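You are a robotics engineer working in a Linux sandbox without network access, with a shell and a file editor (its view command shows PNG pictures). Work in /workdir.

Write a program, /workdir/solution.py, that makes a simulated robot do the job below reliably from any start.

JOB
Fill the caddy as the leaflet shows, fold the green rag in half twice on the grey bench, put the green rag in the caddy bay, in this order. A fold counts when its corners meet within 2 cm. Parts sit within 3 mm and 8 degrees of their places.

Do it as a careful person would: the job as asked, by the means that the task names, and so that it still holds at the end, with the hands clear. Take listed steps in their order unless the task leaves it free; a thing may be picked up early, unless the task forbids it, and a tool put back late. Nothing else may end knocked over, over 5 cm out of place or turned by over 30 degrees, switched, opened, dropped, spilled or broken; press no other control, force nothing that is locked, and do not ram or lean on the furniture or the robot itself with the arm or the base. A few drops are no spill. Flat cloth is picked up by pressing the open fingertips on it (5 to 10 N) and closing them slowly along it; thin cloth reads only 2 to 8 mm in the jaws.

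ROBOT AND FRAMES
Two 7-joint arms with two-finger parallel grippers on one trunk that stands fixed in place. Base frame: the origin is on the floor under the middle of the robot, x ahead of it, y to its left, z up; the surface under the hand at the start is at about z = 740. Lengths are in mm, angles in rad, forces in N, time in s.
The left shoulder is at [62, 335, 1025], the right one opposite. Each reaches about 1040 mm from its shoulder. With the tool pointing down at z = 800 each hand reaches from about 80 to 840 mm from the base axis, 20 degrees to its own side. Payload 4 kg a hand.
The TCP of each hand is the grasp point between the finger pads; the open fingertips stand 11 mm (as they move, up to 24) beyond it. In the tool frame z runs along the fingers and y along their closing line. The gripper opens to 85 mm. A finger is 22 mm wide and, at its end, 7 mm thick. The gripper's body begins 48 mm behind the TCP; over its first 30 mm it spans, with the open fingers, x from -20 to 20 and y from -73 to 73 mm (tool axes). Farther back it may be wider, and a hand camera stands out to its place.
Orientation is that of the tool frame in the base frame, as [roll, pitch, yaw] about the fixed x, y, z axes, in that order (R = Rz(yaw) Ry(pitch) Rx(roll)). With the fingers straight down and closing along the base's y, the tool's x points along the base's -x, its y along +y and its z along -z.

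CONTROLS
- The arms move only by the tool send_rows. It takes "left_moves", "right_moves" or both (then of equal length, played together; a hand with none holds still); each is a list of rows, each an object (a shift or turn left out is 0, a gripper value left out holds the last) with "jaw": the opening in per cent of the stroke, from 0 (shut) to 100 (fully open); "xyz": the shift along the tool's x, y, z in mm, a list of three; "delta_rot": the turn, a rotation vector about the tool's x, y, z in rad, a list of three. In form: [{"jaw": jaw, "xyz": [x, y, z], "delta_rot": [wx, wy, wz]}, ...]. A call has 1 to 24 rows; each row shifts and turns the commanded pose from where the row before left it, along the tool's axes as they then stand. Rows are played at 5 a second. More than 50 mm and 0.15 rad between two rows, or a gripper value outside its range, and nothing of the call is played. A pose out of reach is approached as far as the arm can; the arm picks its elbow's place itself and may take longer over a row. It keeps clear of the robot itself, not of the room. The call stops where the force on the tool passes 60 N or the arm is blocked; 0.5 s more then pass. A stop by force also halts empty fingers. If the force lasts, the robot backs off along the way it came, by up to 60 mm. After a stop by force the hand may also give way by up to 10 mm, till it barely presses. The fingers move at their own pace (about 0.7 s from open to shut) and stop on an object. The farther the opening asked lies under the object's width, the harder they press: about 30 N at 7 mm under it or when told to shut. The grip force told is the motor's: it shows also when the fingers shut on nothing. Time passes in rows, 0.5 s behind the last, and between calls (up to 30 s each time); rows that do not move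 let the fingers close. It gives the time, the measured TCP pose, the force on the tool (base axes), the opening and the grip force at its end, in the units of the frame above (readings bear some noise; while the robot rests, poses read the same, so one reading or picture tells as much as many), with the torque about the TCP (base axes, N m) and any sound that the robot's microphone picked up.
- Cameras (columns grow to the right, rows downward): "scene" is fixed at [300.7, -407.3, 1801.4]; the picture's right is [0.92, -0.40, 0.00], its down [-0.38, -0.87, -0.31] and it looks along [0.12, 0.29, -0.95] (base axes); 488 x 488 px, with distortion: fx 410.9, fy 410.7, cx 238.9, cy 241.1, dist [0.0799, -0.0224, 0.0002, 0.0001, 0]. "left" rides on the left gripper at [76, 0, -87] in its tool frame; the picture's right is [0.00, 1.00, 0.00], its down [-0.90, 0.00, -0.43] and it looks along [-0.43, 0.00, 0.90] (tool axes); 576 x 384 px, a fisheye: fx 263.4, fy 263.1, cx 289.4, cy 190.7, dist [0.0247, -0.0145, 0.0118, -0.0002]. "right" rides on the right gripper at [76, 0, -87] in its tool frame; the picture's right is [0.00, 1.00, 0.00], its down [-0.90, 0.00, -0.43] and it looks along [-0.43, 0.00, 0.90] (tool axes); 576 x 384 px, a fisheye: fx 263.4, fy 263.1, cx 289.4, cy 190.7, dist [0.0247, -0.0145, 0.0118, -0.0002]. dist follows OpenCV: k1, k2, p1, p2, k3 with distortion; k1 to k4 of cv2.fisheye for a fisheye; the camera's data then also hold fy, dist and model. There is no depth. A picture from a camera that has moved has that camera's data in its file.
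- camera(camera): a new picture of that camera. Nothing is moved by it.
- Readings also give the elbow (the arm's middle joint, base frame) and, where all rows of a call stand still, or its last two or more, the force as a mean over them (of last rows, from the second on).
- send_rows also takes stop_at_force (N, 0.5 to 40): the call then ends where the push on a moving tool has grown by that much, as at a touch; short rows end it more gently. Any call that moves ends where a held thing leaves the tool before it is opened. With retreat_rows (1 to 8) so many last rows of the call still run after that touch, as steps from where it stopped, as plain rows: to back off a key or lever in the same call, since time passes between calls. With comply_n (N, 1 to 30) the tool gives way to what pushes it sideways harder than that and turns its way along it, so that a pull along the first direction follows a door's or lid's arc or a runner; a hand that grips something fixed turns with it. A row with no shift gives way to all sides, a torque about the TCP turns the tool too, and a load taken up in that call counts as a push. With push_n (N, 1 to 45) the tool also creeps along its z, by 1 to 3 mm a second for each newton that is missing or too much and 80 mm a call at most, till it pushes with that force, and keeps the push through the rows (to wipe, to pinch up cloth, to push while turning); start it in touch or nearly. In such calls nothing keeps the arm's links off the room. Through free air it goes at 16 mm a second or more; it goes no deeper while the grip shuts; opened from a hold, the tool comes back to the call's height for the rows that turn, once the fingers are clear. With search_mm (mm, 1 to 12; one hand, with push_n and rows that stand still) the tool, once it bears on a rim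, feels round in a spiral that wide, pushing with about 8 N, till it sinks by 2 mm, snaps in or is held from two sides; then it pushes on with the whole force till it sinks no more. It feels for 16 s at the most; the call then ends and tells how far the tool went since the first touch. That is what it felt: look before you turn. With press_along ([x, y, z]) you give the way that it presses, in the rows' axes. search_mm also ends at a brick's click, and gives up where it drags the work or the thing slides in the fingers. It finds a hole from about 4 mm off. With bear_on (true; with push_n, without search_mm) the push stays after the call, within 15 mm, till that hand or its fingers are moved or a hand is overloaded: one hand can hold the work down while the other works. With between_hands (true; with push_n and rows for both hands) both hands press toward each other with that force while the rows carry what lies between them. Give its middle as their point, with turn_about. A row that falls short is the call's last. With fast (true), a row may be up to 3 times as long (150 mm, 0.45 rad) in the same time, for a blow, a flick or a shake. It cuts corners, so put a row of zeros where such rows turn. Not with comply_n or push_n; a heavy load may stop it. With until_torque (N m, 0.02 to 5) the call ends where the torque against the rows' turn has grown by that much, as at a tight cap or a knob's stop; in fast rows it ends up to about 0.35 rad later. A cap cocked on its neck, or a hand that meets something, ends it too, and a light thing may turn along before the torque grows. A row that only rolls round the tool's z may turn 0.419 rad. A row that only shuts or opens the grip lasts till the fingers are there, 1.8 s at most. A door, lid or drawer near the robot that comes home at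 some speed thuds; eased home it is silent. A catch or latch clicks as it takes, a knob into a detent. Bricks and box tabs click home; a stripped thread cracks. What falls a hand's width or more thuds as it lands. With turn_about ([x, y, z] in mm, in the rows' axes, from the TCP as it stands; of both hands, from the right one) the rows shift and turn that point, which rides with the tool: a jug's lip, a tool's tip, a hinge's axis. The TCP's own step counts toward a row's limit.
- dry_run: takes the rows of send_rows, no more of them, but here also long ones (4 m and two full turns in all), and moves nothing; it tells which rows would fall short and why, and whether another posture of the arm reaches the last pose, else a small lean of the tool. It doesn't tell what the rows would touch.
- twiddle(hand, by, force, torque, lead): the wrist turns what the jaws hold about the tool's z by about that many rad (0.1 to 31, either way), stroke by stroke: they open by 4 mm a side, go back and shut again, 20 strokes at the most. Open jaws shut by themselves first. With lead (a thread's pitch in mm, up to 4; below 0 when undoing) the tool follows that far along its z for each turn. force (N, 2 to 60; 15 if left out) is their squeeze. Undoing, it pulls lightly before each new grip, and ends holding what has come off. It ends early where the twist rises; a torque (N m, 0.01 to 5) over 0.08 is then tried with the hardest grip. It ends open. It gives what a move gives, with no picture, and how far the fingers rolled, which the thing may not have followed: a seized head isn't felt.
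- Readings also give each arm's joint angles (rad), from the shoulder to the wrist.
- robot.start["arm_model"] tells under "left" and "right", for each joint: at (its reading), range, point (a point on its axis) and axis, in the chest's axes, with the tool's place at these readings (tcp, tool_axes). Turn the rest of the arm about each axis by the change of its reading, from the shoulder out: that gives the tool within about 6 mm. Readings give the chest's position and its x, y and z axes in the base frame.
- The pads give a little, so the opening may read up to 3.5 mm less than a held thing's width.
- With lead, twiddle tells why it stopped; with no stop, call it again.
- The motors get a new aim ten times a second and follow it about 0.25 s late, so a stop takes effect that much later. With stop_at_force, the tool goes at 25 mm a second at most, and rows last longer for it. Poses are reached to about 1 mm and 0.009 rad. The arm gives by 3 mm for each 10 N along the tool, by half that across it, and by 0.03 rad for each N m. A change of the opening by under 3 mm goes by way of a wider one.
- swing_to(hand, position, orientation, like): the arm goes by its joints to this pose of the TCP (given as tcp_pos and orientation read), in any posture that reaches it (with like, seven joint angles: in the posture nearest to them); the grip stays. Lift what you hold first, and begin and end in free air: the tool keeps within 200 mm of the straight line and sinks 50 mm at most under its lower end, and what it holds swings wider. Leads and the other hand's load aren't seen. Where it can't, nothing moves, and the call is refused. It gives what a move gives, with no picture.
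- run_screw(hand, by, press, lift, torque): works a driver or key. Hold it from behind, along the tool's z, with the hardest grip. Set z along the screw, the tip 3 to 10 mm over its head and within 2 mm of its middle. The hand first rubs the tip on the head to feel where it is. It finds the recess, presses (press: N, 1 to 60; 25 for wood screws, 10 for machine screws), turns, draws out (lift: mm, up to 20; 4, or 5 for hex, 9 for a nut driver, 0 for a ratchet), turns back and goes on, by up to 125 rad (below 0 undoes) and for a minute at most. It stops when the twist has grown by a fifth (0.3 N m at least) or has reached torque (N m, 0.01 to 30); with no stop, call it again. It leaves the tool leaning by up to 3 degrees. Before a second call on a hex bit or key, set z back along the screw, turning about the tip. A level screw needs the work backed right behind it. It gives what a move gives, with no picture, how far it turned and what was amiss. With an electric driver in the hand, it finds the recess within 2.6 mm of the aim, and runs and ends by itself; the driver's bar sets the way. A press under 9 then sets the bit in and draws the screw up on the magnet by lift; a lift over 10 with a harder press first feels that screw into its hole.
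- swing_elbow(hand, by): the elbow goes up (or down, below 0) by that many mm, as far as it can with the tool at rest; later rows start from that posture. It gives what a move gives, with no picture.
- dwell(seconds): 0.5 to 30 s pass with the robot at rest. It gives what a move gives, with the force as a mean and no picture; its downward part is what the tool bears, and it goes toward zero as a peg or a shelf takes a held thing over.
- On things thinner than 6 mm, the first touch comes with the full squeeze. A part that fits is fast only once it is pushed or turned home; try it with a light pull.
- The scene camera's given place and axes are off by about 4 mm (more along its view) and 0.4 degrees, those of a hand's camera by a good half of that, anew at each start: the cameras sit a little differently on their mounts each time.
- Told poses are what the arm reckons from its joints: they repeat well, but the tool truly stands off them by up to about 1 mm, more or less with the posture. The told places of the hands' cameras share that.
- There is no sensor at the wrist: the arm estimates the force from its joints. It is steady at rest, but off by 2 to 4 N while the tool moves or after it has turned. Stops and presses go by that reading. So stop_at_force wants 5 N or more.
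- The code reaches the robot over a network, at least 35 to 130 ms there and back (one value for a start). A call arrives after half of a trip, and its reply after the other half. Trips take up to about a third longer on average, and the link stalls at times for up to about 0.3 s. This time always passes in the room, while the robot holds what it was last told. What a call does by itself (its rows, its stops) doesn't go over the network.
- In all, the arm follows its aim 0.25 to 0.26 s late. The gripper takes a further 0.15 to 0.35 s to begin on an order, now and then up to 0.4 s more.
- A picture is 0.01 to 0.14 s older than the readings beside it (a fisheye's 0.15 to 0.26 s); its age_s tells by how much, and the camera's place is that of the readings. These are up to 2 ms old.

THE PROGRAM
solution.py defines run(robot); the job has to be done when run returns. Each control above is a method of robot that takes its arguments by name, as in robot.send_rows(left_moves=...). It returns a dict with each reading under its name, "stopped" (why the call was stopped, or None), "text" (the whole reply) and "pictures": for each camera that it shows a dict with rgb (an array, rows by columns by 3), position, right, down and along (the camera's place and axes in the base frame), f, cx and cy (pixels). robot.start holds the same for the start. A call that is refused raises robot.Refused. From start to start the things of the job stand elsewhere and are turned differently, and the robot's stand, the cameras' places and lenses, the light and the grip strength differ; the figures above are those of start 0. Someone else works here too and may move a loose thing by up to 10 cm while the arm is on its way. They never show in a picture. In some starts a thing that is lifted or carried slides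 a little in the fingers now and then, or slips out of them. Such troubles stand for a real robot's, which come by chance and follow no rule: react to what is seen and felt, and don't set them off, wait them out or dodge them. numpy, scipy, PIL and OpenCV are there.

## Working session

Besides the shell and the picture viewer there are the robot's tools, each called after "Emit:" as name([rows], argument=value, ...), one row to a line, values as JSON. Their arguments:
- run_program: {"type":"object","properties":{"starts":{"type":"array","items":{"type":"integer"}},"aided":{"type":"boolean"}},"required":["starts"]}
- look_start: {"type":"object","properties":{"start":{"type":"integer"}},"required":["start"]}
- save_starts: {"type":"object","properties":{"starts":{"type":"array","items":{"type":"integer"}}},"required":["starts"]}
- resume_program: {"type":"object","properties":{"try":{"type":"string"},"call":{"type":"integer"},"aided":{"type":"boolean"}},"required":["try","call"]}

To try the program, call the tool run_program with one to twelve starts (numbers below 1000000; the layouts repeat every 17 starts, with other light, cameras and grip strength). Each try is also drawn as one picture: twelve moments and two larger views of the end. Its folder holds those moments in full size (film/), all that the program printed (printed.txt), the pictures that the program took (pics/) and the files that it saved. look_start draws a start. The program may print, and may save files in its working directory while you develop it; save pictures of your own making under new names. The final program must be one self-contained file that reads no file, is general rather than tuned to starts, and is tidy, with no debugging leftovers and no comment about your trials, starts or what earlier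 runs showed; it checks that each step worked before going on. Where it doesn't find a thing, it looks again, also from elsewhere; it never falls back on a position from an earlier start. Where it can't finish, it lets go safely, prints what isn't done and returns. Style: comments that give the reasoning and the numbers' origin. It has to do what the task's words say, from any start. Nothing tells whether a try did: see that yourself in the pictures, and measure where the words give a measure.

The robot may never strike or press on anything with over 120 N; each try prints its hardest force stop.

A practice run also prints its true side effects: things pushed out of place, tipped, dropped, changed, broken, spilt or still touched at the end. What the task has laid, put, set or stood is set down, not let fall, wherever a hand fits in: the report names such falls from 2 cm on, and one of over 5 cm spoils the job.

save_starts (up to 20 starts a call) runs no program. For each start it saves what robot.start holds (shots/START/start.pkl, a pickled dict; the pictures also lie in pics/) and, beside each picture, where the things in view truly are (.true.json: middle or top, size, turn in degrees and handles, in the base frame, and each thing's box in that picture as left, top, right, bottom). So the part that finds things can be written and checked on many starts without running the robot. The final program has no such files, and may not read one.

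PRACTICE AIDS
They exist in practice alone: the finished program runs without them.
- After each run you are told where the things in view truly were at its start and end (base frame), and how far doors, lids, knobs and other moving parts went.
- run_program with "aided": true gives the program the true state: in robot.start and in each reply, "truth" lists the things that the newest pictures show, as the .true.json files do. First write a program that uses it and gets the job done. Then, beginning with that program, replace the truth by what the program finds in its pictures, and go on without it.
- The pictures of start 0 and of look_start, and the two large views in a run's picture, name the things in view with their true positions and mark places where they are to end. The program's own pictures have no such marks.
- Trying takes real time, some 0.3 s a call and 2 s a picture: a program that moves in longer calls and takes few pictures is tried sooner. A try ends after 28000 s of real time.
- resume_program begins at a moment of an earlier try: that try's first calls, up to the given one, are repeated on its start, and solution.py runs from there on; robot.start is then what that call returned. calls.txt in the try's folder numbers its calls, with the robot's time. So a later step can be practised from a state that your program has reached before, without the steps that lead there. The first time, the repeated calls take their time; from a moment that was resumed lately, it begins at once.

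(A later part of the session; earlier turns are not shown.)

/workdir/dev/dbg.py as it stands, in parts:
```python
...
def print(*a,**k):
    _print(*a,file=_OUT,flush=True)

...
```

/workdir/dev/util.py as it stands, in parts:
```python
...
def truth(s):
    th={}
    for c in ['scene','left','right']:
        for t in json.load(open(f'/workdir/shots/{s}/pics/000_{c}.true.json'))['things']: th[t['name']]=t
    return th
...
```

```bash
cd /workdir; ls; ls dev runs; wc -l dev/*.py; cat dev/p10_geom.py
```

```text
dev
pics
runs
shots
solution.py
start0
tmp
dev:
arm.py
base0.py
dbg.py
e1.py
e2.py
e3.py
e4.py
e5.py
e6.py
e7.py
e8.py
e9.py
ex.py
lg.py
mk.sh
mont.py
p10_geom.py
p20_motion.py
r1.py
r2.py
sum.py
tops.py
util.py

runs:
002_start4
003_start0
004_start0
005_start0
005_start12
005_start16
005_start4
005_start9
006_start0
007_start0
008_start0
009_start0
010_start0
010_start1
010_start7
011_start0
011_start13
011_start3
011_start4
012_start0
012_start13
012_start15
012_start3
012_start6
012_start7
013_start0
014_start0
014_start1
014_start10
014_start13
014_start15
014_start2
014_start3
014_start5
014_start6
014_start7
014_start8
014_start9
    1 dev/arm.py
   37 dev/base0.py
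   58 dev/dbg.py
   18 dev/e1.py
   31 dev/e2.py
   22 dev/e3.py
   26 dev/e4.py
   17 dev/e5.py
   24 dev/e6.py
   74 dev/e7.py
   27 dev/e8.py
  114 dev/e9.py
   37 dev/ex.py
   13 dev/lg.py
   16 dev/mont.py
  155 dev/p10_geom.py
  181 dev/p20_motion.py
   90 dev/r1.py
  178 dev/r2.py
   14 dev/sum.py
   22 dev/tops.py
   26 dev/util.py
 1181 total
import itertools

import cv2
import numpy as np
from scipy import ndimage
from scipy.optimize import least_squares
from scipy.spatial.transform import Rotation

UP = np.array([0.0, 0.0, 1.0])


# ---------------------------------------------------------------- geometry

def unit(v):
    v = np.asarray(v, float)
    return v / max(np.linalg.norm(v), 1e-12)


def norm(v):
    return float(np.linalg.norm(v))


def wrap(angle):
    return (angle + np.pi) % (2 * np.pi) - np.pi


def heading(angle):
    return np.array([np.cos(angle), np.sin(angle), 0.0])


def angle_of(v):
    return float(np.arctan2(v[1], v[0]))


def at_height(p, z):
    return np.array([p[0], p[1], z], float)


def turn(rotvec):
    return cv2.Rodrigues(np.asarray(rotvec, float))[0]


def rotvec_of(R):
    return Rotation.from_matrix(R).as_rotvec()


def tool_down(side, lean=0.0, roll=0.0):
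    """Tool axes with the fingers down and the camera towards heading `side`.

    `lean` tips the wrist towards the camera's side, `roll` towards tool y.
    """
    x = heading(side)
    R = np.column_stack([x, np.cross(-UP, x), -UP])
    return R @ turn([0, -lean, 0]) @ turn([roll, 0, 0])


class View:
    """One picture with its lens model."""

    def __init__(self, pic):
        self.rgb = np.ascontiguousarray(pic["rgb"])
        self.h, self.w = self.rgb.shape[:2]
        self.pos = np.array(pic["position"], float)
        u, _, vt = np.linalg.svd(np.column_stack([pic["right"], pic["down"], pic["along"]]))
        self.R = u @ vt
        self.f = np.array([pic["f"], pic.get("fy", pic["f"])], float)
        self.c = np.array([pic["cx"], pic["cy"]], float)
        self.fisheye = pic.get("model") == "fisheye"
        self.k = np.array(pic.get("dist", np.zeros(5)), float)

    def _bend(self, t):
        k, s = self.k, t * t
        if self.fisheye:
            return t * (1 + s * (k[0] + s * (k[1] + s * (k[2] + s * k[3]))))
        return t * (1 + s * (k[0] + s * (k[1] + s * k[4])))

    def project(self, points):
        q = (np.asarray(points, float) - self.pos) @ self.R
        r = np.maximum(np.hypot(q[..., 0], q[..., 1]), 1e-9)
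        t = np.minimum(np.arctan2(r, q[..., 2]), 1.6 if self.fisheye else 1.1)
        t = self._bend(t if self.fisheye else np.tan(t))
        return q[..., :2] * (t / r)[..., None] * self.f + self.c

    def rays(self, pixels):
        m = (np.asarray(pixels, float) - self.c) / self.f
        r = np.maximum(np.hypot(m[..., 0], m[..., 1]), 1e-9)
        t = r.copy()
        for _ in range(6):
            t = t * r / self._bend(t)
        t = t if self.fisheye else np.arctan(t)
        d = np.concatenate([m * (np.sin(t) / r)[..., None], np.cos(t)[..., None]], -1)
        return d @ self.R.T

    def on_plane(self, pixels, z):
        d = self.rays(pixels)
        return self.pos + d * ((z - self.pos[2]) / np.minimum(d[..., 2], -1e-3))[..., None]


def sample(image, pixels):
    """Bilinear values of an image at an array of (column, row) places."""
    pixels = np.asarray(pixels, np.float32)
    flat = pixels.reshape(-1, 2)
    width = 1024  # cv2.remap takes no map side of 32767 or more
    padded = np.zeros((-(-len(flat) // width) * width, 2), np.float32)
    padded[:len(flat)] = flat
    out = cv2.remap(image, padded.reshape(-1, width, 2), None, cv2.INTER_LINEAR)
    out = out.reshape((-1,) + image.shape[2:])[:len(flat)]
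    return out.reshape(pixels.shape[:-1] + image.shape[2:])


class Arm:
    """Kinematics of one arm from the model that the robot tells."""

    def __init__(self, model, chest, chest_axes):
        C = np.array(chest_axes, float).T
        self.q0 = np.array(model["at"], float)
        self.range = np.array(model["range"], float)
        self.points = np.array(model["point"], float) @ C.T + chest
        self.axes = np.array([unit(a) for a in model["axis"]]) @ C.T
        self.tcp = C @ np.array(model["tcp"], float) + chest
        u, _, vt = np.linalg.svd(C @ np.array(model["tool_axes"], float).T)
        self.tool = u @ vt

    def forward(self, q):
        """TCP, tool axes, and each joint's point and axis."""
        R, t = np.eye(3), np.zeros(3)
        points, axes = np.empty((7, 3)), np.empty((7, 3))
        for i in range(7):
            points[i], axes[i] = R @ self.points[i] + t, R @ self.axes[i]
            step = turn(axes[i] * (q[i] - self.q0[i]))
            R, t = step @ R, step @ (t - points[i]) + points[i]
        return R @ self.tcp + t, R @ self.tool, points, axes

    def solve(self, p, R, q, upright=0.0, steps=40):
        """Joint angles near q for a pose, or None.

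        With `upright` the spare freedom is used to raise the elbow.
        """
        q = np.array(q, float)
        low, high = self.range[:, 0] + 0.04, self.range[:, 1] - 0.04
        for i in range(steps):
            at, axes_at, points, axes = self.forward(q)
            error = np.concatenate([(p - at) / 300, cv2.Rodrigues(R @ axes_at.T)[0].ravel()])
            free = upright if i < steps - 8 else 0.0
            if norm(error) < 1e-3 and not free:
                return q
            J = np.vstack([np.cross(axes, at - points).T / 300, axes.T])
            inverse = J.T @ np.linalg.inv(J @ J.T + 1e-3 * np.eye(6))
            dq = inverse @ error
            if free:
                rise = np.zeros(7)
                rise[:3] = np.cross(axes[:3], points[3] - points[:3])[:, 2] / 300
                dq += free * (np.eye(7) - inverse @ J) @ rise
            q = np.clip(q + dq * min(1.0, 0.4 / max(np.abs(dq).max(), 1e-9)), low, high)
        return None
```

```bash
cd /workdir; cat dev/p20_motion.py; cat dev/dbg.py; cat dev/mk.sh
```

```text
# ------------------------------------------------------------------ motion

class Trouble(Exception):
    """A step went wrong in a way that calls for a new look and a new try."""


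def split_pose(R):
    """Tool axes as (level rotation vector that tips the tool, camera side)."""
    axis = np.cross(-UP, R[:, 2])
    tip = unit(axis) * np.arctan2(norm(axis), -R[2, 2])
    return tip, angle_of(turn(-tip) @ R[:, 0])


def join_pose(tip, side):
    return turn(tip) @ tool_down(side)


class Goal:
    """A place that a hand passes, with the speed (mm/s) of the way there."""

    def __init__(self, p, R=None, jaw=None, speed=220.0):
        self.p, self.R, self.jaw, self.speed = np.array(p, float), R, jaw, speed


class Hand:
    STROKE = 85.0

    def __init__(self, rig, name):
        self.rig, self.name = rig, name
        start = rig.robot.start
        self.arm = Arm(start["arm_model"][name], np.array(start["chest position"]),
                       start["chest axes"])
        self.shoulder = self.arm.points[0]

    def _read(self, key):
        return np.array(self.rig.readings[f"{self.name}_{key}"], float)

    p = property(lambda self: self._read("tcp_pos"))
    q = property(lambda self: self._read("joint angles"))
    force = property(lambda self: self._read("force"))
    width = property(lambda self: float(self._read("gripper_width")))
    R = property(lambda self: Rotation.from_euler("xyz", self._read("orientation")).as_matrix())

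    def bearing(self, p):
        return angle_of(np.asarray(p) - self.shoulder)

    def posture(self, p, R):
        """The elbow-up joint angles for a pose, or None if it is out of reach."""
        wrist = p - 310 * R[:, 2]  # the last two joints meet 310 mm behind the TCP
        if norm(wrist - self.arm.points[1]) > 722:  # 420 + 314 mm of arm, a little bent
            return None
        seed = [self.arm.axes[0, 2] * self.bearing(wrist), 0.6, 0.0, 1.3, 0.0, 1.2, 0.0]
        _, axes, _, joint_axes = self.arm.forward(seed)
        seed[6] = np.sign(joint_axes[6, 2]) * wrap(split_pose(R)[1] - split_pose(axes)[1])
        return self.arm.solve(p, R, seed, upright=0.5)

    def ease(self, p, R):
        """Least margin (rad) that the elbow-up posture keeps at a pose.

        Outside it the wrist flips over or a joint meets its stop, and the arm
        then swings its elbow out into the room.
        """
        upper, fore, hand = 420.8, 314.4, 309.5  # link lengths of the told arm model
        line = p - hand * R[:, 2] - self.arm.points[1]
        d = norm(line)
        if not 200 < d < upper + fore:
            return -1.0
        elbow = np.arccos((d * d - upper ** 2 - fore ** 2) / (2 * upper * fore))
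        out, level = heading(angle_of(line)), np.hypot(line[0], line[1])
        slope = np.arctan2(line[2], level) - np.arcsin(upper * np.sin(elbow) / d)
        if upper * np.cos(elbow) + fore < 0:
            slope = np.arctan2(line[2], level) - np.pi + np.arcsin(upper * np.sin(elbow) / d)
        along = np.cos(slope) * out + np.sin(slope) * UP
        under = np.sin(slope) * out - np.cos(slope) * UP
        bend = np.arccos(np.clip(R[:, 2] @ along, -1, 1))
        swivel = np.arctan2(R[:, 2] @ np.cross(UP, out), R[:, 2] @ under)
        roll = np.arctan2(along @ R[:, 1], along @ R[:, 0])
        return float(min(elbow - 0.4, 2.4 - elbow, bend - 0.25, 1.97 - bend, 1.5 - abs(swivel),
                         2.75 - abs(roll), (level - 130) / 200))

    def side_now(self):
        """The camera side, counted on the branch that the last joint is on."""
        q = self.q
        _, R, _, axes = self.arm.forward(np.append(q[:6], 0.0))
        mid = self.bearing(self.p) + wrap(split_pose(R)[1] - self.bearing(self.p))
        guess = mid - q[6] * float(axes[6] @ R[:, 2])
        return guess + wrap(split_pose(self.R)[1] - guess)

    def legs(self, goals):
        """Start and end of each leg as (place, tip, side).

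        Turns go round the way that keeps the last joint off its stops, which
        lie where the camera faces the shoulder.
        """
        last = (self.p, split_pose(self.R)[0], self.side_now())
        out = []
        for goal in goals:
            tip, side = last[1:]
            if goal.R is not None:
                tip, side = split_pose(goal.R)
                mid = self.bearing(goal.p - 310 * goal.R[:, 2])
                near = last[2] + wrap(side - last[2])
                side = near if abs(near - last[2]) < 0.3 else mid + wrap(side - mid)
            out.append((last, (goal.p, tip, side)))
            last = out[-1][1]
        return out

    def go(self, *goals, **options):
        return self.rig.go({self: goals}, **options)

    def grip(self, width):
        return self.rig.send({self: [{"jaw": 100 * width / self.STROKE}]})

    def settle(self, p, R, within=0.4):
        """Take out the millimetre or so by which a move misses its aim."""
        for _ in range(3):
            if norm(self.p - p) < within and norm(rotvec_of(self.R.T @ R)) < 0.006:
                break
            self.go(Goal(p, R))

    def look(self):
        return self.rig.look(self.name)


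class Rig:
    """The robot: both hands, the latest readings and the pictures."""

    def __init__(self, robot):
        self.robot = robot
        self.readings = dict(robot.start)
        self.left, self.right = Hand(self, "left"), Hand(self, "right")

    def call(self, control, **arguments):
        try:
            reply = getattr(self.robot, control)(**arguments)
        except self.robot.Refused as refusal:
            raise Trouble(f"{control} was refused: {refusal}") from None
        self.readings.update(reply)
        return reply

    def look(self, camera):
        return View(self.call("camera", camera=camera)["pictures"][camera])

    def wait(self, seconds):
        self.call("dwell", seconds=seconds)

    def send(self, rows, **options):
        """Play rows, 24 to a call; gives the reason of a stop, or None."""
        for i in range(0, max(map(len, rows.values())), 24):
            moves = {hand.name + "_moves": r[i:i + 24] for hand, r in rows.items()}
            stopped = self.call("send_rows", **moves, **options)["stopped"]
            if stopped:
                return stopped
        return None

    def go(self, plan, **options):
        """Lead one or both hands through their goals, leg by leg in step."""
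        legs = {hand: hand.legs(goals) for hand, goals in plan.items()}
        rows = {hand: [] for hand in plan}
        for i in range(len(next(iter(plan.values())))):
            count = 1
            for hand, goals in plan.items():
                a, b = legs[hand][i]
                turning = np.hypot(norm(b[1] - a[1]), b[2] - a[2])
                step = min(goals[i].speed / 5, 48.0)  # 5 rows a second, 50 mm and 0.15 rad a row
                count = max(count, int(np.ceil(max(norm(b[0] - a[0]) / step, turning / 0.125))))
            for hand, goals in plan.items():
                a, b = legs[hand][i]
                R = join_pose(a[1], a[2])
                for k in range(1, count + 1):
                    t = k / count
                    after = join_pose(a[1] + t * (b[1] - a[1]), a[2] + t * (b[2] - a[2]))
                    row = {"xyz": (R.T @ (b[0] - a[0]) / count).tolist(),
                           "delta_rot": rotvec_of(R.T @ after).tolist()}
                    if k == 1 and goals[i].jaw is not None:
                        row["jaw"] = 100 * goals[i].jaw / Hand.STROKE
                    rows[hand].append(row)
                    R = after
        return self.send(rows, **options)


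# ---- development hooks (not part of the final program)
import time as _time, pickle as _pickle, json as _json
_T0=_time.time()
np.set_printoptions(precision=1,suppress=True,linewidth=200)
_N=[0]
_TRUTH={}
_oldcall=Rig.call
_LOG=open('log.jsonl','w')
_OUT=open('out.txt','w')
_print=print
def print(*a,**k):
    _print(*a,file=_OUT,flush=True)

def _call(self,control,**a):
    _N[0]+=1
    rep=_oldcall(self,control,**a)
    for t in rep.get('truth') or []: _TRUTH[t['name']]=t
    if rep.get('stopped') and 'as was asked' not in rep['stopped']: print(f'   [call {_N[0]}] STOP',rep['stopped'][:200])
    if control=='send_rows':
        extra=[k+': '+str(v) for k,v in rep.items() if not k.startswith(('left_','right_','chest','truth','pictures','text','stopped','clock')) and 'joints allow' not in k and not k.startswith(('stop','hardest'))]
        if extra: print(f'   [call {_N[0]}]',[e[:200] for e in extra])
    rec={k:v for k,v in rep.items() if k not in('pictures','text')}
    rec['n']=_N[0]; rec['control']=control; rec['real']=round(_time.time()-_T0,1)
    rec['args']={k:v for k,v in a.items() if not k.endswith('_moves')}
    if control=='camera': rec['pos']=[float(x) for x in rep['pictures'][a['camera']]['position']]
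    _LOG.write(_json.dumps(rec,default=str)+'\n'); _LOG.flush()
    return rep
Rig.call=_call
_oldgo=Rig.go
def _go(self,plan,**o):
    for h,goals in plan.items():
        worst=(9,)
        for a,b in h.legs(goals):
            for t in np.linspace(0.1,1,8):
                p=a[0]+t*(b[0]-a[0]); R=join_pose(a[1]+t*(b[1]-a[1]),a[2]+t*(b[2]-a[2])); e=h.ease(p,R)
                if e<worst[0]: worst=(round(e,2),p.round(),a[1]+t*(b[1]-a[1]),round(a[2]+t*(b[2]-a[2]),2))
        if worst[0]<-0.05 and _N[0]>0: print('   UNEASY',h.name,worst)
    r=_oldgo(self,plan,**o)
    for h in plan:
        if h.q[5]<0.1 or abs(h.q[2])>1.3: print('   POSTURE',h.name,h.q)
    return r
Rig.go=_go
def T(rig,name):
    for t in rig.readings.get('truth') or []: _TRUTH[t['name']]=t
    return _TRUTH.get(name)
def note(rig,*a):
    print(f"[{_N[0]} t={rig.readings['clock']} r={_time.time()-_T0:.0f}]",*a)
def corners(rig):
    t=T(rig,'green rag'); return np.array(t['own_corners']) if t else None
def ragnote(rig,tag):
    t=T(rig,'green rag')
    note(rig,tag,'L',rig.left.p,rig.left.width,'R',rig.right.p,rig.right.width,t and (np.array(t['own_corners']).astype(int).tolist(),t['lies_open'],t['top_z']))
def snap(rig,cam,name):
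    rep=rig.call('camera',camera=cam)
    _pickle.dump((rep['pictures'][cam],rep.get('truth')),open(name+'.pkl','wb'))
    return View(rep['pictures'][cam])
#!/bin/bash
cd /workdir/dev; cat "$@" > ../solution.py; python3 -c "import ast;ast.parse(open('/workdir/solution.py').read())"
```

```bash
cd /workdir; cat dev/r2.py; cat dev/e9.py; cat dev/util.py; cat dev/sum.py dev/tops.py
```

```text
# --------------------------------------------------------------------- rag
BENCH_Z = 740.0
X, Y = np.array([1.0, 0, 0]), np.array([0, 1.0, 0])
SIDE = 294.0

def balanced(view):
    a = cv2.GaussianBlur(view.rgb.astype(np.float32), (0, 0), 0.7) + 6
    l = np.log(a)
    gr, gb = l[..., 1] - l[..., 0], l[..., 1] - l[..., 2]
    grey = (np.abs(gr) < 0.22) & (np.abs(gb) < 0.25) & (a[..., 1] > 60)
    return gr - np.median(gr[grey]), gb - np.median(gb[grey]), l[..., 1]

class Corner:
    def __init__(self, index, p, ahead, back):
        self.index, self.p, self.ahead, self.back = index, p, ahead, back

class Sheet:
    """The rag as one picture shows it, mapped onto the bench top."""
    STEP = 2.0

    def __init__(self, view, z=BENCH_Z + 1.5):
        self.view, self.z = view, z
        gr, gb, light = balanced(view)
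        self.green = np.minimum(gr, gb)
        self.colour = np.dstack([gr, gb, light])
        self.origin = np.array([100.0, -400.0, z])
        gx, gy = np.meshgrid(np.arange(900.0), np.arange(1200.0), indexing="ij")
        g = sample(self.green, view.project(self.origin + np.dstack([gx, gy, 0 * gx])))
        core = cv2.erode((g > 0.1).astype(np.uint8), np.ones((7, 7))) > 0
        if core.sum() < 500:
            raise Trouble("the rag is not in view")
        self.level = float(np.median(g[core]))
        m = (g > 0.42 * self.level).astype(np.uint8)
        m = cv2.morphologyEx(m, cv2.MORPH_OPEN, np.ones((3, 3)))
        m = cv2.morphologyEx(m, cv2.MORPH_CLOSE, cv2.getStructuringElement(cv2.MORPH_ELLIPSE, (21, 21)))
        line = max(cv2.findContours(m, cv2.RETR_EXTERNAL, cv2.CHAIN_APPROX_NONE)[0], key=cv2.contourArea)
        self.area = cv2.contourArea(line)
        self.mask = cv2.drawContours(np.zeros_like(m), [line], 0, 1, -1)
        ring = ndimage.gaussian_filter1d(line[:, 0, ::-1].astype(float), 1.5, axis=0, mode="wrap")
        if cv2.contourArea(ring.astype(np.float32), True) < 0:
            ring = ring[::-1]
        ring = np.vstack([ring, ring[:1]])
        run = np.append(0, np.cumsum(np.linalg.norm(np.diff(ring, axis=0), axis=1)))
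        at = np.arange(0, run[-1], self.STEP)
        self.outline = self.origin + np.column_stack([np.interp(at, run, ring[:, 0]), np.interp(at, run, ring[:, 1]), 0 * at])
        r, c = np.nonzero(self.mask[::2, ::2])
        self.points = self.origin + 2.0 * np.column_stack([r, c, 0 * r])
        self.middle = self.points.mean(0)

    def at(self, i):
        return self.outline[np.asarray(i) % len(self.outline)]

    def read(self, image, points):
        return sample(image, self.view.project(points))

    def end(self, u):
        """The farthest point along u, and the way into the cloth from there."""
        t = self.outline[np.argmax(self.outline @ u)]
        near = self.points[np.linalg.norm(self.points - t, axis=1) < 55]
        return t, unit(near.mean(0) - t)

    def line(self, i, j):
        pts = self.at(np.arange(i, j, np.sign(j - i)))
        mid = pts.mean(0)
        _, s, vt = np.linalg.svd(pts - mid, full_matrices=False)
        return mid, vt[0] * np.sign(vt[0] @ (pts[-1] - pts[0])), s[1] / np.sqrt(len(pts))

    def corners(self):
        n = len(self.outline)
        i = np.arange(n)
        a, b = self.at(i + 12) - self.at(i), self.at(i - 12) - self.at(i)
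        inner = np.arctan2(np.cross(a, b)[:, 2], (a * b).sum(1)) % (2 * np.pi)
        found = []
        for k in np.nonzero((inner == ndimage.minimum_filter1d(inner, 15, mode="wrap")) & (inner < 2.1))[0]:
            (p, u, ru), (q, v, rv) = self.line(k + 3, k + 26), self.line(k - 3, k - 26)
            if abs(u @ v) > 0.35 or max(ru, rv) > 2.2:
                continue
            c = p + u * np.linalg.solve(np.column_stack([u, -v])[:2], (q - p)[:2])[0]
            corner = Corner(k, c, u, v)
            corner.score = min(self.cell(c, u, v), self.cell(c, v, u))
            corner.white = [self.hem(c, u, v), self.hem(c, v, u)]
            if corner.score > 0.4 and norm(c - self.at(k)) < 9:
                corner.p = c - 7 * (corner.white[0] > 0.5) * v - 7 * (corner.white[1] > 0.5) * u
                found.append(corner)
        return found

    def strips(self, image, c, u, v, across):
        return self.read(image, c + np.arange(6, 38, 2.0)[None, :, None] * u + across[:, None, None] * v).mean(1)

    def cell(self, c, u, v):
        """How clearly one plain cell and then a pale line follow the edge along u."""
        g = self.strips(self.green, c, u, v, np.arange(0, 64.0))
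        return float((min(g[6:35].min(), g[55:].max()) - g[39:52].min()) / max(np.median(g[6:35]), 0.05))

    def hem(self, c, u, v):
        s = self.strips(self.colour, c, u, v, np.arange(-22, 56.0))
        pale = s[22 + 39 + np.argmin(s[61:74, 0] + s[61:74, 1])]
        bench, rim = s[2:10].mean(0), s[16:20].mean(0)
        w = np.array([3, 3, 1.0])
        return float(((rim - bench) * w) @ ((pale - bench) * w) / max(norm((pale - bench) * w) ** 2, 1e-3))

    def straight(self, corner, way):
        """Steps along the outline for which a corner's edge runs on straight."""
        first = corner.ahead if way > 0 else corner.back
        for k in range(20, int(SIDE / self.STEP)):
            i = corner.index + way * k
            now, before = unit(self.at(i + way * 6) - self.at(i - way * 2)), unit(self.at(i - way * 2) - self.at(i - way * 20))
            if now @ before < np.cos(0.45) or now @ first < np.cos(0.65):
                break
        return k


def tipoff(w):
    return np.interp(w, [0, 20, 42, 65, 85], [24.5, 24, 22.5, 18, 11])

def leaning(hand, p, side, along=None, behind=24.0):
    """The most upright pose with this camera side whose fingertips reach p."""
    to = hand.bearing(p) if along is None else along
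    for lean in sorted(np.arange(-0.6, 0.96, 0.05), key=abs):
        R = join_pose(-heading(to + np.pi / 2) * lean, side)
        if hand.ease(p - behind * R[:, 2], R) > 0.08:
            return R
    raise Trouble(f"{hand.name} cannot reach {p}")

def tip(h): return h.p + 24 * h.R[:, 2]
def tg(h, p, side, speed=200, jaw=None):
    R = leaning(h, np.array(p, float), side)
    return Goal(np.array(p, float) - 24 * R[:, 2], R, speed=speed, jaw=jaw)

def aim(hand, target, distance, side):
    to = hand.bearing(target)
    for lean in sorted(np.arange(-0.6, 0.96, 0.05), key=abs):
        R = join_pose(-heading(to + np.pi / 2) * lean, side)
        ray = R @ np.array([-np.sin(0.1), 0, np.cos(0.1)])
        p = target - distance * ray - R @ np.array([76, 0, -87.0])
        if hand.ease(p, R) > 0.08:
            return Goal(p, R)
    raise Trouble("cannot look there")

class Hold:
    """A pinch at p whose pleat runs along `ridge`; the finger towards `still` stays put."""
    def __init__(self, hand, p, ridge, still=None):
        self.hand, self.p, self.ridge, self.still = hand, at_height(p, BENCH_Z), ridge, still
        b = hand.bearing(p)
        side = angle_of(ridge)
        if abs(wrap(side - b)) > 2.2: side += np.pi
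        self.R = leaning(hand, self.p, side, along=side)
        self.twist = wrap(side - angle_of(ridge))
        self.lean = np.arccos(-self.R[2, 2])

def pinch(rig, hold, w=48, push=6, lift=25):
    h, R = hold.hand, hold.R
    tcp = hold.p + UP * (3 + 11 * abs(R[2, 0])) - R[:, 2] * tipoff(w)
    h.go(Goal(at_height(h.p, max(h.p[2], tcp[2] + 130)), jaw=w), Goal(tcp + UP * 130, R), Goal(tcp + UP * 14, R), Goal(tcp + UP * 2, R, speed=50))
    shift = np.zeros(3) if hold.still is None else R[:, 1] * np.sign(R[:, 1] @ hold.still) * w / 16
    rows = [{'jaw': 100 * w / 85}] * 2 + [{'jaw': 100 * j / 85, 'xyz': (R.T @ shift * (k > 0)).tolist()} for k, j in enumerate(list(np.linspace(w, 0, 9)[1:]) + [0])] + [{'jaw': 0}]
    rig.send({h: rows}, push_n=push, press_along=(R.T @ -UP).tolist())
    w0 = h.width
    h.go(Goal(h.p + UP * lift, speed=80)); rig.send({h: [{'jaw': 0}]})
    c = corners(rig); i = int(np.argmin(np.linalg.norm(c - tip(h), axis=1)))
    ragnote(rig, f'PINCH {h.name} lean {hold.lean:.2f} still {hold.still is not None} w {w0} {h.width} corner {i} {R.T @ (c[i] - tip(h))}')
    return h.width > 1.5

def release(rig, holds, w=50):
    rig.send({h: [{'jaw': 100 * w / 85}] for h in holds})
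    rig.go({h: [Goal(h.p + UP * 130)] for h in holds})

def stretch(rig, most):
    """Left hand pulls away from the right one till the cloth is taut."""
    L = rig.left
    d = unit(tip(L) - tip(rig.right))
    n = int(max(most - norm(tip(L) - tip(rig.right)), 0) / 10) + 1
    stop = rig.send({L: [{'xyz': (L.R.T @ d * 10).tolist()}] * n}, stop_at_force=6)
    span = norm(tip(rig.left) - tip(rig.right))
    ragnote(rig, f'stretched {span:.0f} {bool(stop)} F {L.force} {rig.right.force}')
    return span
def prep(rig):
    hs=(rig.left,rig.right)
    rig.go({h:[Goal(at_height(h.p,max(h.p[2],1080)),tool_down(h.bearing(h.p)))] for h in hs})
    for h in hs:
        q=h.posture(h.p,h.R)
        if np.abs(q-h.q).max()>0.8: rig.call('swing_to',hand=h.name,position=h.p.tolist(),orientation=h._read('orientation').tolist(),like=q.tolist())
def area(rig):
    b=T(rig,'grey bench')
    if b is None:
        rig.left.go(Goal([450,250,1100],tool_down(0))); rig.left.look(); rig.wait(0.5); b=T(rig,'grey bench')
    c=T(rig,'paint caddy'); a=np.radians(c['yaw'])
    ymax=c['centre'][1]+165*abs(np.sin(a))+105*abs(np.cos(a))
    top=b['top'] if b else [725,-120]
    return top[0]-415,ymax,top[1]+620
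class Job:
    def __init__(s,rig):
        s.rig=rig; s.L,s.R=rig.left,rig.right; s.k=0
        s.F,s.y0,s.y1=area(rig); s.x0=max(s.F+45,350); s.yc=min((s.y0+s.y1)/2,s.y0+235)
        note(rig,'area',s.F,s.y0,s.y1)
        s.oneside=np.random.default_rng().random()<0.6
    def see(s,hand,target,dist,side,tag):
        hand.go(aim(hand,at_height(target,740),dist,side)); s.k+=1
        v=snap(s.rig,hand.name,f'v{s.k:02d}{tag}'); ragnote(s.rig,f'v{s.k:02d}{tag}'); return Sheet(v)
    def park(s):
        s.R.go(Goal(at_height(s.R.p,max(s.R.p[2],950))),Goal([450,s.y0-200,1060],tool_down(0.5)))
    def top(s,tag='',target=None):
        return s.see(s.L,[s.x0+130,s.yc] if target is None else target,470,0.0,tag)
    def pair(s,x,z,span,sides,speed=200):
        return (tg(s.L,[x,s.yc+span/2,z],sides[0],speed),tg(s.R,[x,s.yc-span/2,z],sides[1],speed))
    def both(s,*pairs): return s.rig.go({s.L:[p[0] for p in pairs],s.R:[p[1] for p in pairs]})
    def open_up(s,sheet):
        rig,L,R=s.rig,s.L,s.R
        t,d=sheet.end(heading(0.3))
        if not pinch(rig,Hold(L,t+30*d,d)): release(rig,[L]); return None
        Q=np.array([s.x0,s.y0+120,740]); w=heading(np.arcsin(np.clip((s.y1-70-Q[1])/370,0.2,0.6)))
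        L.go(Goal(L.p+UP*30+Y*50,speed=80),tg(L,at_height(Q+Y*60+X*100,1000),0),tg(L,Q+UP*420,0)); rig.wait(0.8); ragnote(rig,'hang')
        L.go(tg(L,Q+UP*350,0),tg(L,Q+w*370+UP*15,0,150))
        sheet=s.see(R,Q+w*110,340,0.8,'tail')
        t,d=sheet.end(-w)
        b=heading(R.bearing(t)); ridge=unit(d+b)
        if not pinch(rig,Hold(R,t+36*d,ridge)): release(rig,[L,R]); return None
        return (0.0,np.pi/2)
    def plan(s,sheet):
        cs=sheet.corners(); opts=[]
        note(s.rig,'corners',[(c.p[:2].round().tolist(),round(c.score,2),np.round(c.white,2).tolist(),2*sheet.straight(c,1),2*sheet.straight(c,-1)) for c in cs],'area',round(sheet.area/SIDE**2,2))
        def hold(hand,c,e,n): return Hold(hand,c+33*e+14*n,n,e if s.oneside else None)
        def add(score,cl,el,nl,cr,er,nr):
            try: hl,hr=hold(s.L,cl,el,nl),hold(s.R,cr,er,nr)
            except Trouble: return
            if abs(wrap(angle_of(cl-cr)-np.pi/2))>1.75: return
            opts.append((score-60*hr.lean-30*abs(wrap(angle_of(cl-cr)-np.pi/2)),score>900,hl,hr))
        # the outline runs anticlockwise: on the near edge, from left to right
        for a in cs:
            for b in cs:
                d=b.p-a.p
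                if 250<norm(d)<315 and unit(d)@a.ahead>0.9 and -unit(d)@b.back>0.9: add(1000,a.p,a.ahead,a.back,b.p,b.back,b.ahead)
            for way in (1,-1):
                k=sheet.straight(a,way); run=2*k
                while norm(sheet.at(a.index+way*k)-a.p)<225 and k<200: k+=1
                if k>=200: continue
                i=a.index+way*k; e=unit(sheet.at(i-way*28)-sheet.at(i-way*4)); n=np.cross(UP,e)*-way
                if way>0: add(run,a.p,a.ahead,a.back,sheet.at(i)+n*4,e,n)
                else: add(run,sheet.at(i)+n*4,e,n,a.p,a.back,a.ahead)
        return max(opts,key=lambda o:o[0]) if opts else None
    def lay(s,sides):
        rig,L,R=s.rig,s.L,s.R
        span=norm(tip(L)-tip(R))
        rig.go({h:[Goal(h.p+UP*110)] for h in (L,R)})
        s.both(s.pair(s.x0+20,1060,max(span-15,165),sides))
        span=stretch(rig,min(400,s.y1-s.y0-70))-7
        s.both(s.pair(s.x0,1060,span,sides)); rig.wait(1); ragnote(rig,'hung')
        s.both(s.pair(s.x0-10,1020,span,sides),s.pair(s.x0+290,755,span,sides,150)); ragnote(rig,'laid')
        return span
    def fold(s,span,sides):
        rig,L,R=s.rig,s.L,s.R
        s.k+=1; snap(rig,'left',f'v{s.k:02d}farL'); snap(rig,'right',f'v{s.k:02d}farR')
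        c=corners(rig); back=np.sort(c[:,0])[:2].mean(); a,b=s.x0+290,back+14
        note(rig,'trail offset',a-np.sort(c[:,0])[:2])
        s.both(*[s.pair(a+(b-a)*t,z,span,sides,150) for t,z in((0.2,800),(0.5,840))]); ragnote(rig,'mid')
        snap(rig,'left',f'v{s.k:02d}midL'); snap(rig,'right',f'v{s.k:02d}midR')
        s.both(*[s.pair(a+(b-a)*t,z,span,sides,100) for t,z in((0.8,800),(0.95,770))]); ragnote(rig,'near')
        snap(rig,'left',f'v{s.k:02d}nearL'); snap(rig,'right',f'v{s.k:02d}nearR')
        s.both(s.pair(b,750,span,sides,50)); ragnote(rig,'down')
        rows={}
        for h,out in ((L,Y),(R,-Y)):
            rows[h]=[{'jaw':0}]*2+[{'jaw':100*j/85,'xyz':(h.R.T@out*3*(k>0)).tolist()} for k,j in enumerate(list(np.linspace(0,48,9)[1:])+[48])]+[{}]
        for h in (L,R): rig.send({h:rows[h]},push_n=3,press_along=(h.R.T@-UP).tolist())
        ragnote(rig,'opened')
        rig.go({h:[Goal(h.p+UP*20,speed=60),Goal(h.p+UP*130)] for h in (L,R)})
        s.park(); s.top('folded')
    def spread(s):
        rig,L,R=s.rig,s.L,s.R
        sheet=s.top('start',[s.x0+130,s.y0+130])
        for it in range(5):
            opt=s.plan(sheet) if it else None; final=False
            if opt is None: sides=s.open_up(sheet)
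            else:
                _,final,hl,hr=opt; note(rig,'plan',opt[:2],hl.p,hr.p)
                sides=(hl.twist,hr.twist)
                if not pinch(rig,hl,lift=12): release(rig,[L]); sides=None
                elif not pinch(rig,hr,lift=12): release(rig,[L,R]); sides=None
            if sides is not None:
                span=s.lay(sides)
                if final and max(L.width,R.width)<3.1 and min(L.width,R.width)>1.5 and 150<span<215:
                    note(rig,'SPREAD OK',it); s.fold(span,sides); return True
                release(rig,[L,R])
            s.park(); sheet=s.top()
def run(robot):
    rig=Rig(robot)
    try:
        prep(rig)
        rig.right.go(Goal([450,-300,1080],tool_down(0)))
        Job(rig).spread()
    except Trouble as e: note(rig,'TROUBLE',e)
import sys,json,pickle,glob,os
sys.path.insert(0,'/workdir/dev')
from p10_geom import *
from PIL import Image
def loadpic(path):
    path=path.replace('.png','').replace('.json','')
    d=json.load(open(path+'.json')); d['rgb']=np.array(Image.open(path+'.png').convert('RGB')); return d
def start(s): return pickle.load(open(f'/workdir/shots/{s}/start.pkl','rb'))
def truth(s):
    th={}
    for c in ['scene','left','right']:
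        for t in json.load(open(f'/workdir/shots/{s}/pics/000_{c}.true.json'))['things']: th[t['name']]=t
    return th
def save(a,name='a'): Image.fromarray(np.clip(a,0,255).astype(np.uint8)).save(f'/workdir/tmp/{name}.png')
def grid(ims,cols):
    H=max(a.shape[0] for a in ims);W=max(a.shape[1] for a in ims)
    M=np.zeros(((len(ims)+cols-1)//cols*H,cols*W,3),np.uint8)
    for i,a in enumerate(ims):
        if a.ndim==2: a=np.dstack([a]*3)
        M[i//cols*H:i//cols*H+a.shape[0],i%cols*W:i%cols*W+a.shape[1]]=np.clip(a,0,255)
    return M
def label(a,t,pos=(3,12),col=(255,255,0)):
    cv2.putText(a,str(t),pos,0,0.45,(0,0,0),3);cv2.putText(a,str(t),pos,0,0.45,col,1); return a
def plane(v,o,ex,ey,xs,ys):
    X,Y=np.meshgrid(xs,ys); P=np.asarray(o)+X[...,None]*np.asarray(ex)+Y[...,None]*np.asarray(ey)
    return sample(v.rgb,v.project(P))
import sys,re,glob
for d in sorted(glob.glob(f'/workdir/runs/{sys.argv[1]}_start*'),key=lambda d:int(d.split('start')[-1])):
    if len(sys.argv)>2 and d.split('start')[-1] not in sys.argv[2:]: continue
    out=[]
    for l in open(d+'/out.txt'):
        l=l.strip()
        m=re.search(r'PINCH (\w)\w+ lean (\S+) still (\w)\w+ w (\S+) (\S+) corner (\d) (\[.*?\])',l)
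        if m: out.append(f"{m[1].upper()}(l{m[2]},{m[3]},w{m[4]}>{m[5]},c{m[6]}{re.sub(r'[.][0-9]*| (?= )','',m[7])})"); continue
        m=re.search(r'stretched (\d+) (\w)',l)
        if m: out.append(f'span{m[1]}{m[2]}\n   '); continue
        m=re.search(r'plan \((?:np.float64\()?([-\d]+)',l)
        if m: out.append(f'plan{m[1]}'); continue
        if any(k in l for k in('STOP','TROUBLE','UNEASY','POSTURE','SPREAD','[call')): out.append('!'+re.sub(r'stopped in |; the commanded.*|approached as far as the arm can|\(1 is at the shoulder\)|np.float64|array','',l)[:130])
    print(d.split('/')[-1],' '.join(out))
import sys; sys.path.insert(0,'/workdir/dev')
from util import *
exec(open('/workdir/dev/p20_motion.py').read()); exec(open('/workdir/dev/r2.py').read())
rows=[]
for d in sorted(glob.glob(f'/workdir/runs/{sys.argv[1]}_start*'),key=lambda d:int(d.split('start')[-1])):
    row=[]
    for f in sorted(glob.glob(d+'/v*.pkl')):
        if any(k in f for k in('start.','far','mid','near','tail')): continue
        p,t=pickle.load(open(f,'rb')); v=View(p)
        try: s=Sheet(v); cs=s.corners()
        except Trouble: continue
        k=2.3
        im=plane(v,s.middle,[0,-1,0],[-1,0,0],np.arange(-230,230,k),np.arange(-180,180,k)).copy()
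        px=lambda p:(int((230-(p[1]-s.middle[1]))/k),int((180-(p[0]-s.middle[0]))/k))
        for c in cs: cv2.circle(im,px(c.p),5,(255,0,0))
        th={x['name']:x for x in t or []}
        if 'green rag' in th:
            for i,c in enumerate(th['green rag']['own_corners']): label(im,i,px(c))
        row.append(label(im,d.split('start')[-1]+' '+f.split('/')[-1][:-4]))
    if row: rows.append(row)
n=max(map(len,rows))
save(grid([r[i] if i<len(r) else np.zeros((5,5,3)) for r in rows for i in range(n)],n*(2 if n<=4 else 1)),'m')
```

View /workdir/start0/pics/000_scene.png

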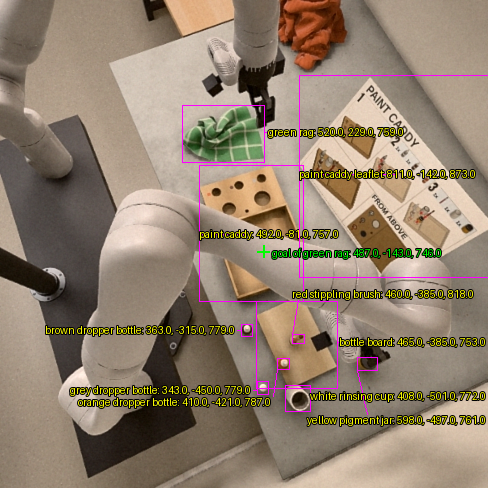

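```bash
cd /workdir; python3 - <<'E'
import sys; sys.path.insert(0,'dev')
from util import *
t=truth(0)
for k,v in t.items(): print(k,{a:b for a,b in v.items() if a not in('name','box')})
E
ls runs/014_start9 runs/014_start9/film | head -50; python3 dev/tops.py 014
```

```text
paint caddy {'centre': [492.0, -81.0, 757.0], 'size': [330.0, 210.0, 34.0], 'yaw': -95.0, 'tilt': 0, 'foot_top_z': [740.0, 774.0]}
orange dropper bottle {'centre': [410.0, -421.0, 787.0], 'size': [25.0, 25.0, 78.0], 'yaw': -20.0, 'tilt': 0, 'foot_top_z': [748.0, 826.0]}
brown dropper bottle {'centre': [363.0, -315.0, 779.0], 'size': [25.0, 25.0, 78.0], 'yaw': 171.0, 'tilt': 0, 'foot_top_z': [740.0, 818.0]}
grey dropper bottle {'centre': [343.0, -450.0, 779.0], 'size': [25.0, 25.0, 78.0], 'yaw': -26.0, 'tilt': 0, 'foot_top_z': [740.0, 818.0]}
yellow pigment jar {'centre': [598.0, -497.0, 761.0], 'size': [36.0, 36.0, 42.0], 'yaw': -53.0, 'tilt': 0, 'foot_top_z': [740.0, 782.0]}
white rinsing cup {'centre': [408.0, -501.0, 772.0], 'size': [44.0, 44.0, 56.0], 'yaw': 14.0, 'tilt': 13, 'foot_top_z': [739.0, 805.0]}
red stippling brush {'centre': [460.0, -385.0, 818.0], 'size': [10.0, 10.0, 141.0], 'yaw': -90.0, 'tilt': 0, 'foot_top_z': [748.0, 889.0]}
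green rag {'centre': [520.0, 229.0, 759.0], 'corners': [[433.0, 196.0, 753.0], [611.0, 113.0, 741.0], [628.0, 290.0, 753.0], [469.0, 289.0, 741.0]], 'top_z': 808.0, 'own_corners': [[514.0, 293.0, 763.0], [443.0, 257.0, 745.0], [611.0, 113.0, 741.0], [623.0, 260.0, 741.0]], 'lies_open': 0.35}
grey bench {'top': [725.0, -20.0, 740.0], 'size': [1240.0, 830.0], 'yaw': -90.0}
caddy bay {'top': [487.0, -143.0, 746.0], 'size': [192.0, 196.0], 'yaw': -95.0}
bottle board {'centre': [465.0, -385.0, 753.0], 'size': [190.0, 130.0, 26.0], 'yaw': -90.0, 'tilt': 0, 'foot_top_z': [740.0, 766.0]}
paint caddy leaflet {'centre': [811.0, -142.0, 873.0], 'size': [420.0, 193.0, 265.0], 'yaw': -83.0, 'tilt': 0, 'foot_top_z': [740.0, 1005.0]}
runs/014_start9:
calls.txt
film
film.png
log.jsonl
out.txt
pics
printed.txt
solution.py
v01start.pkl
v02tail.pkl
v03.pkl
v04tail.pkl
v05.pkl
v06tail.pkl
v07.pkl
v08tail.pkl
v09.pkl
v10.pkl

runs/014_start9/film:
00_0s.png
01_29s.png
02_45s.png
03_66s.png
04_82s.png
05_105s.png
06_120s.png
07_146s.png
08_164s.png
09_202s.png
10_229s.png
11_264s.png
```

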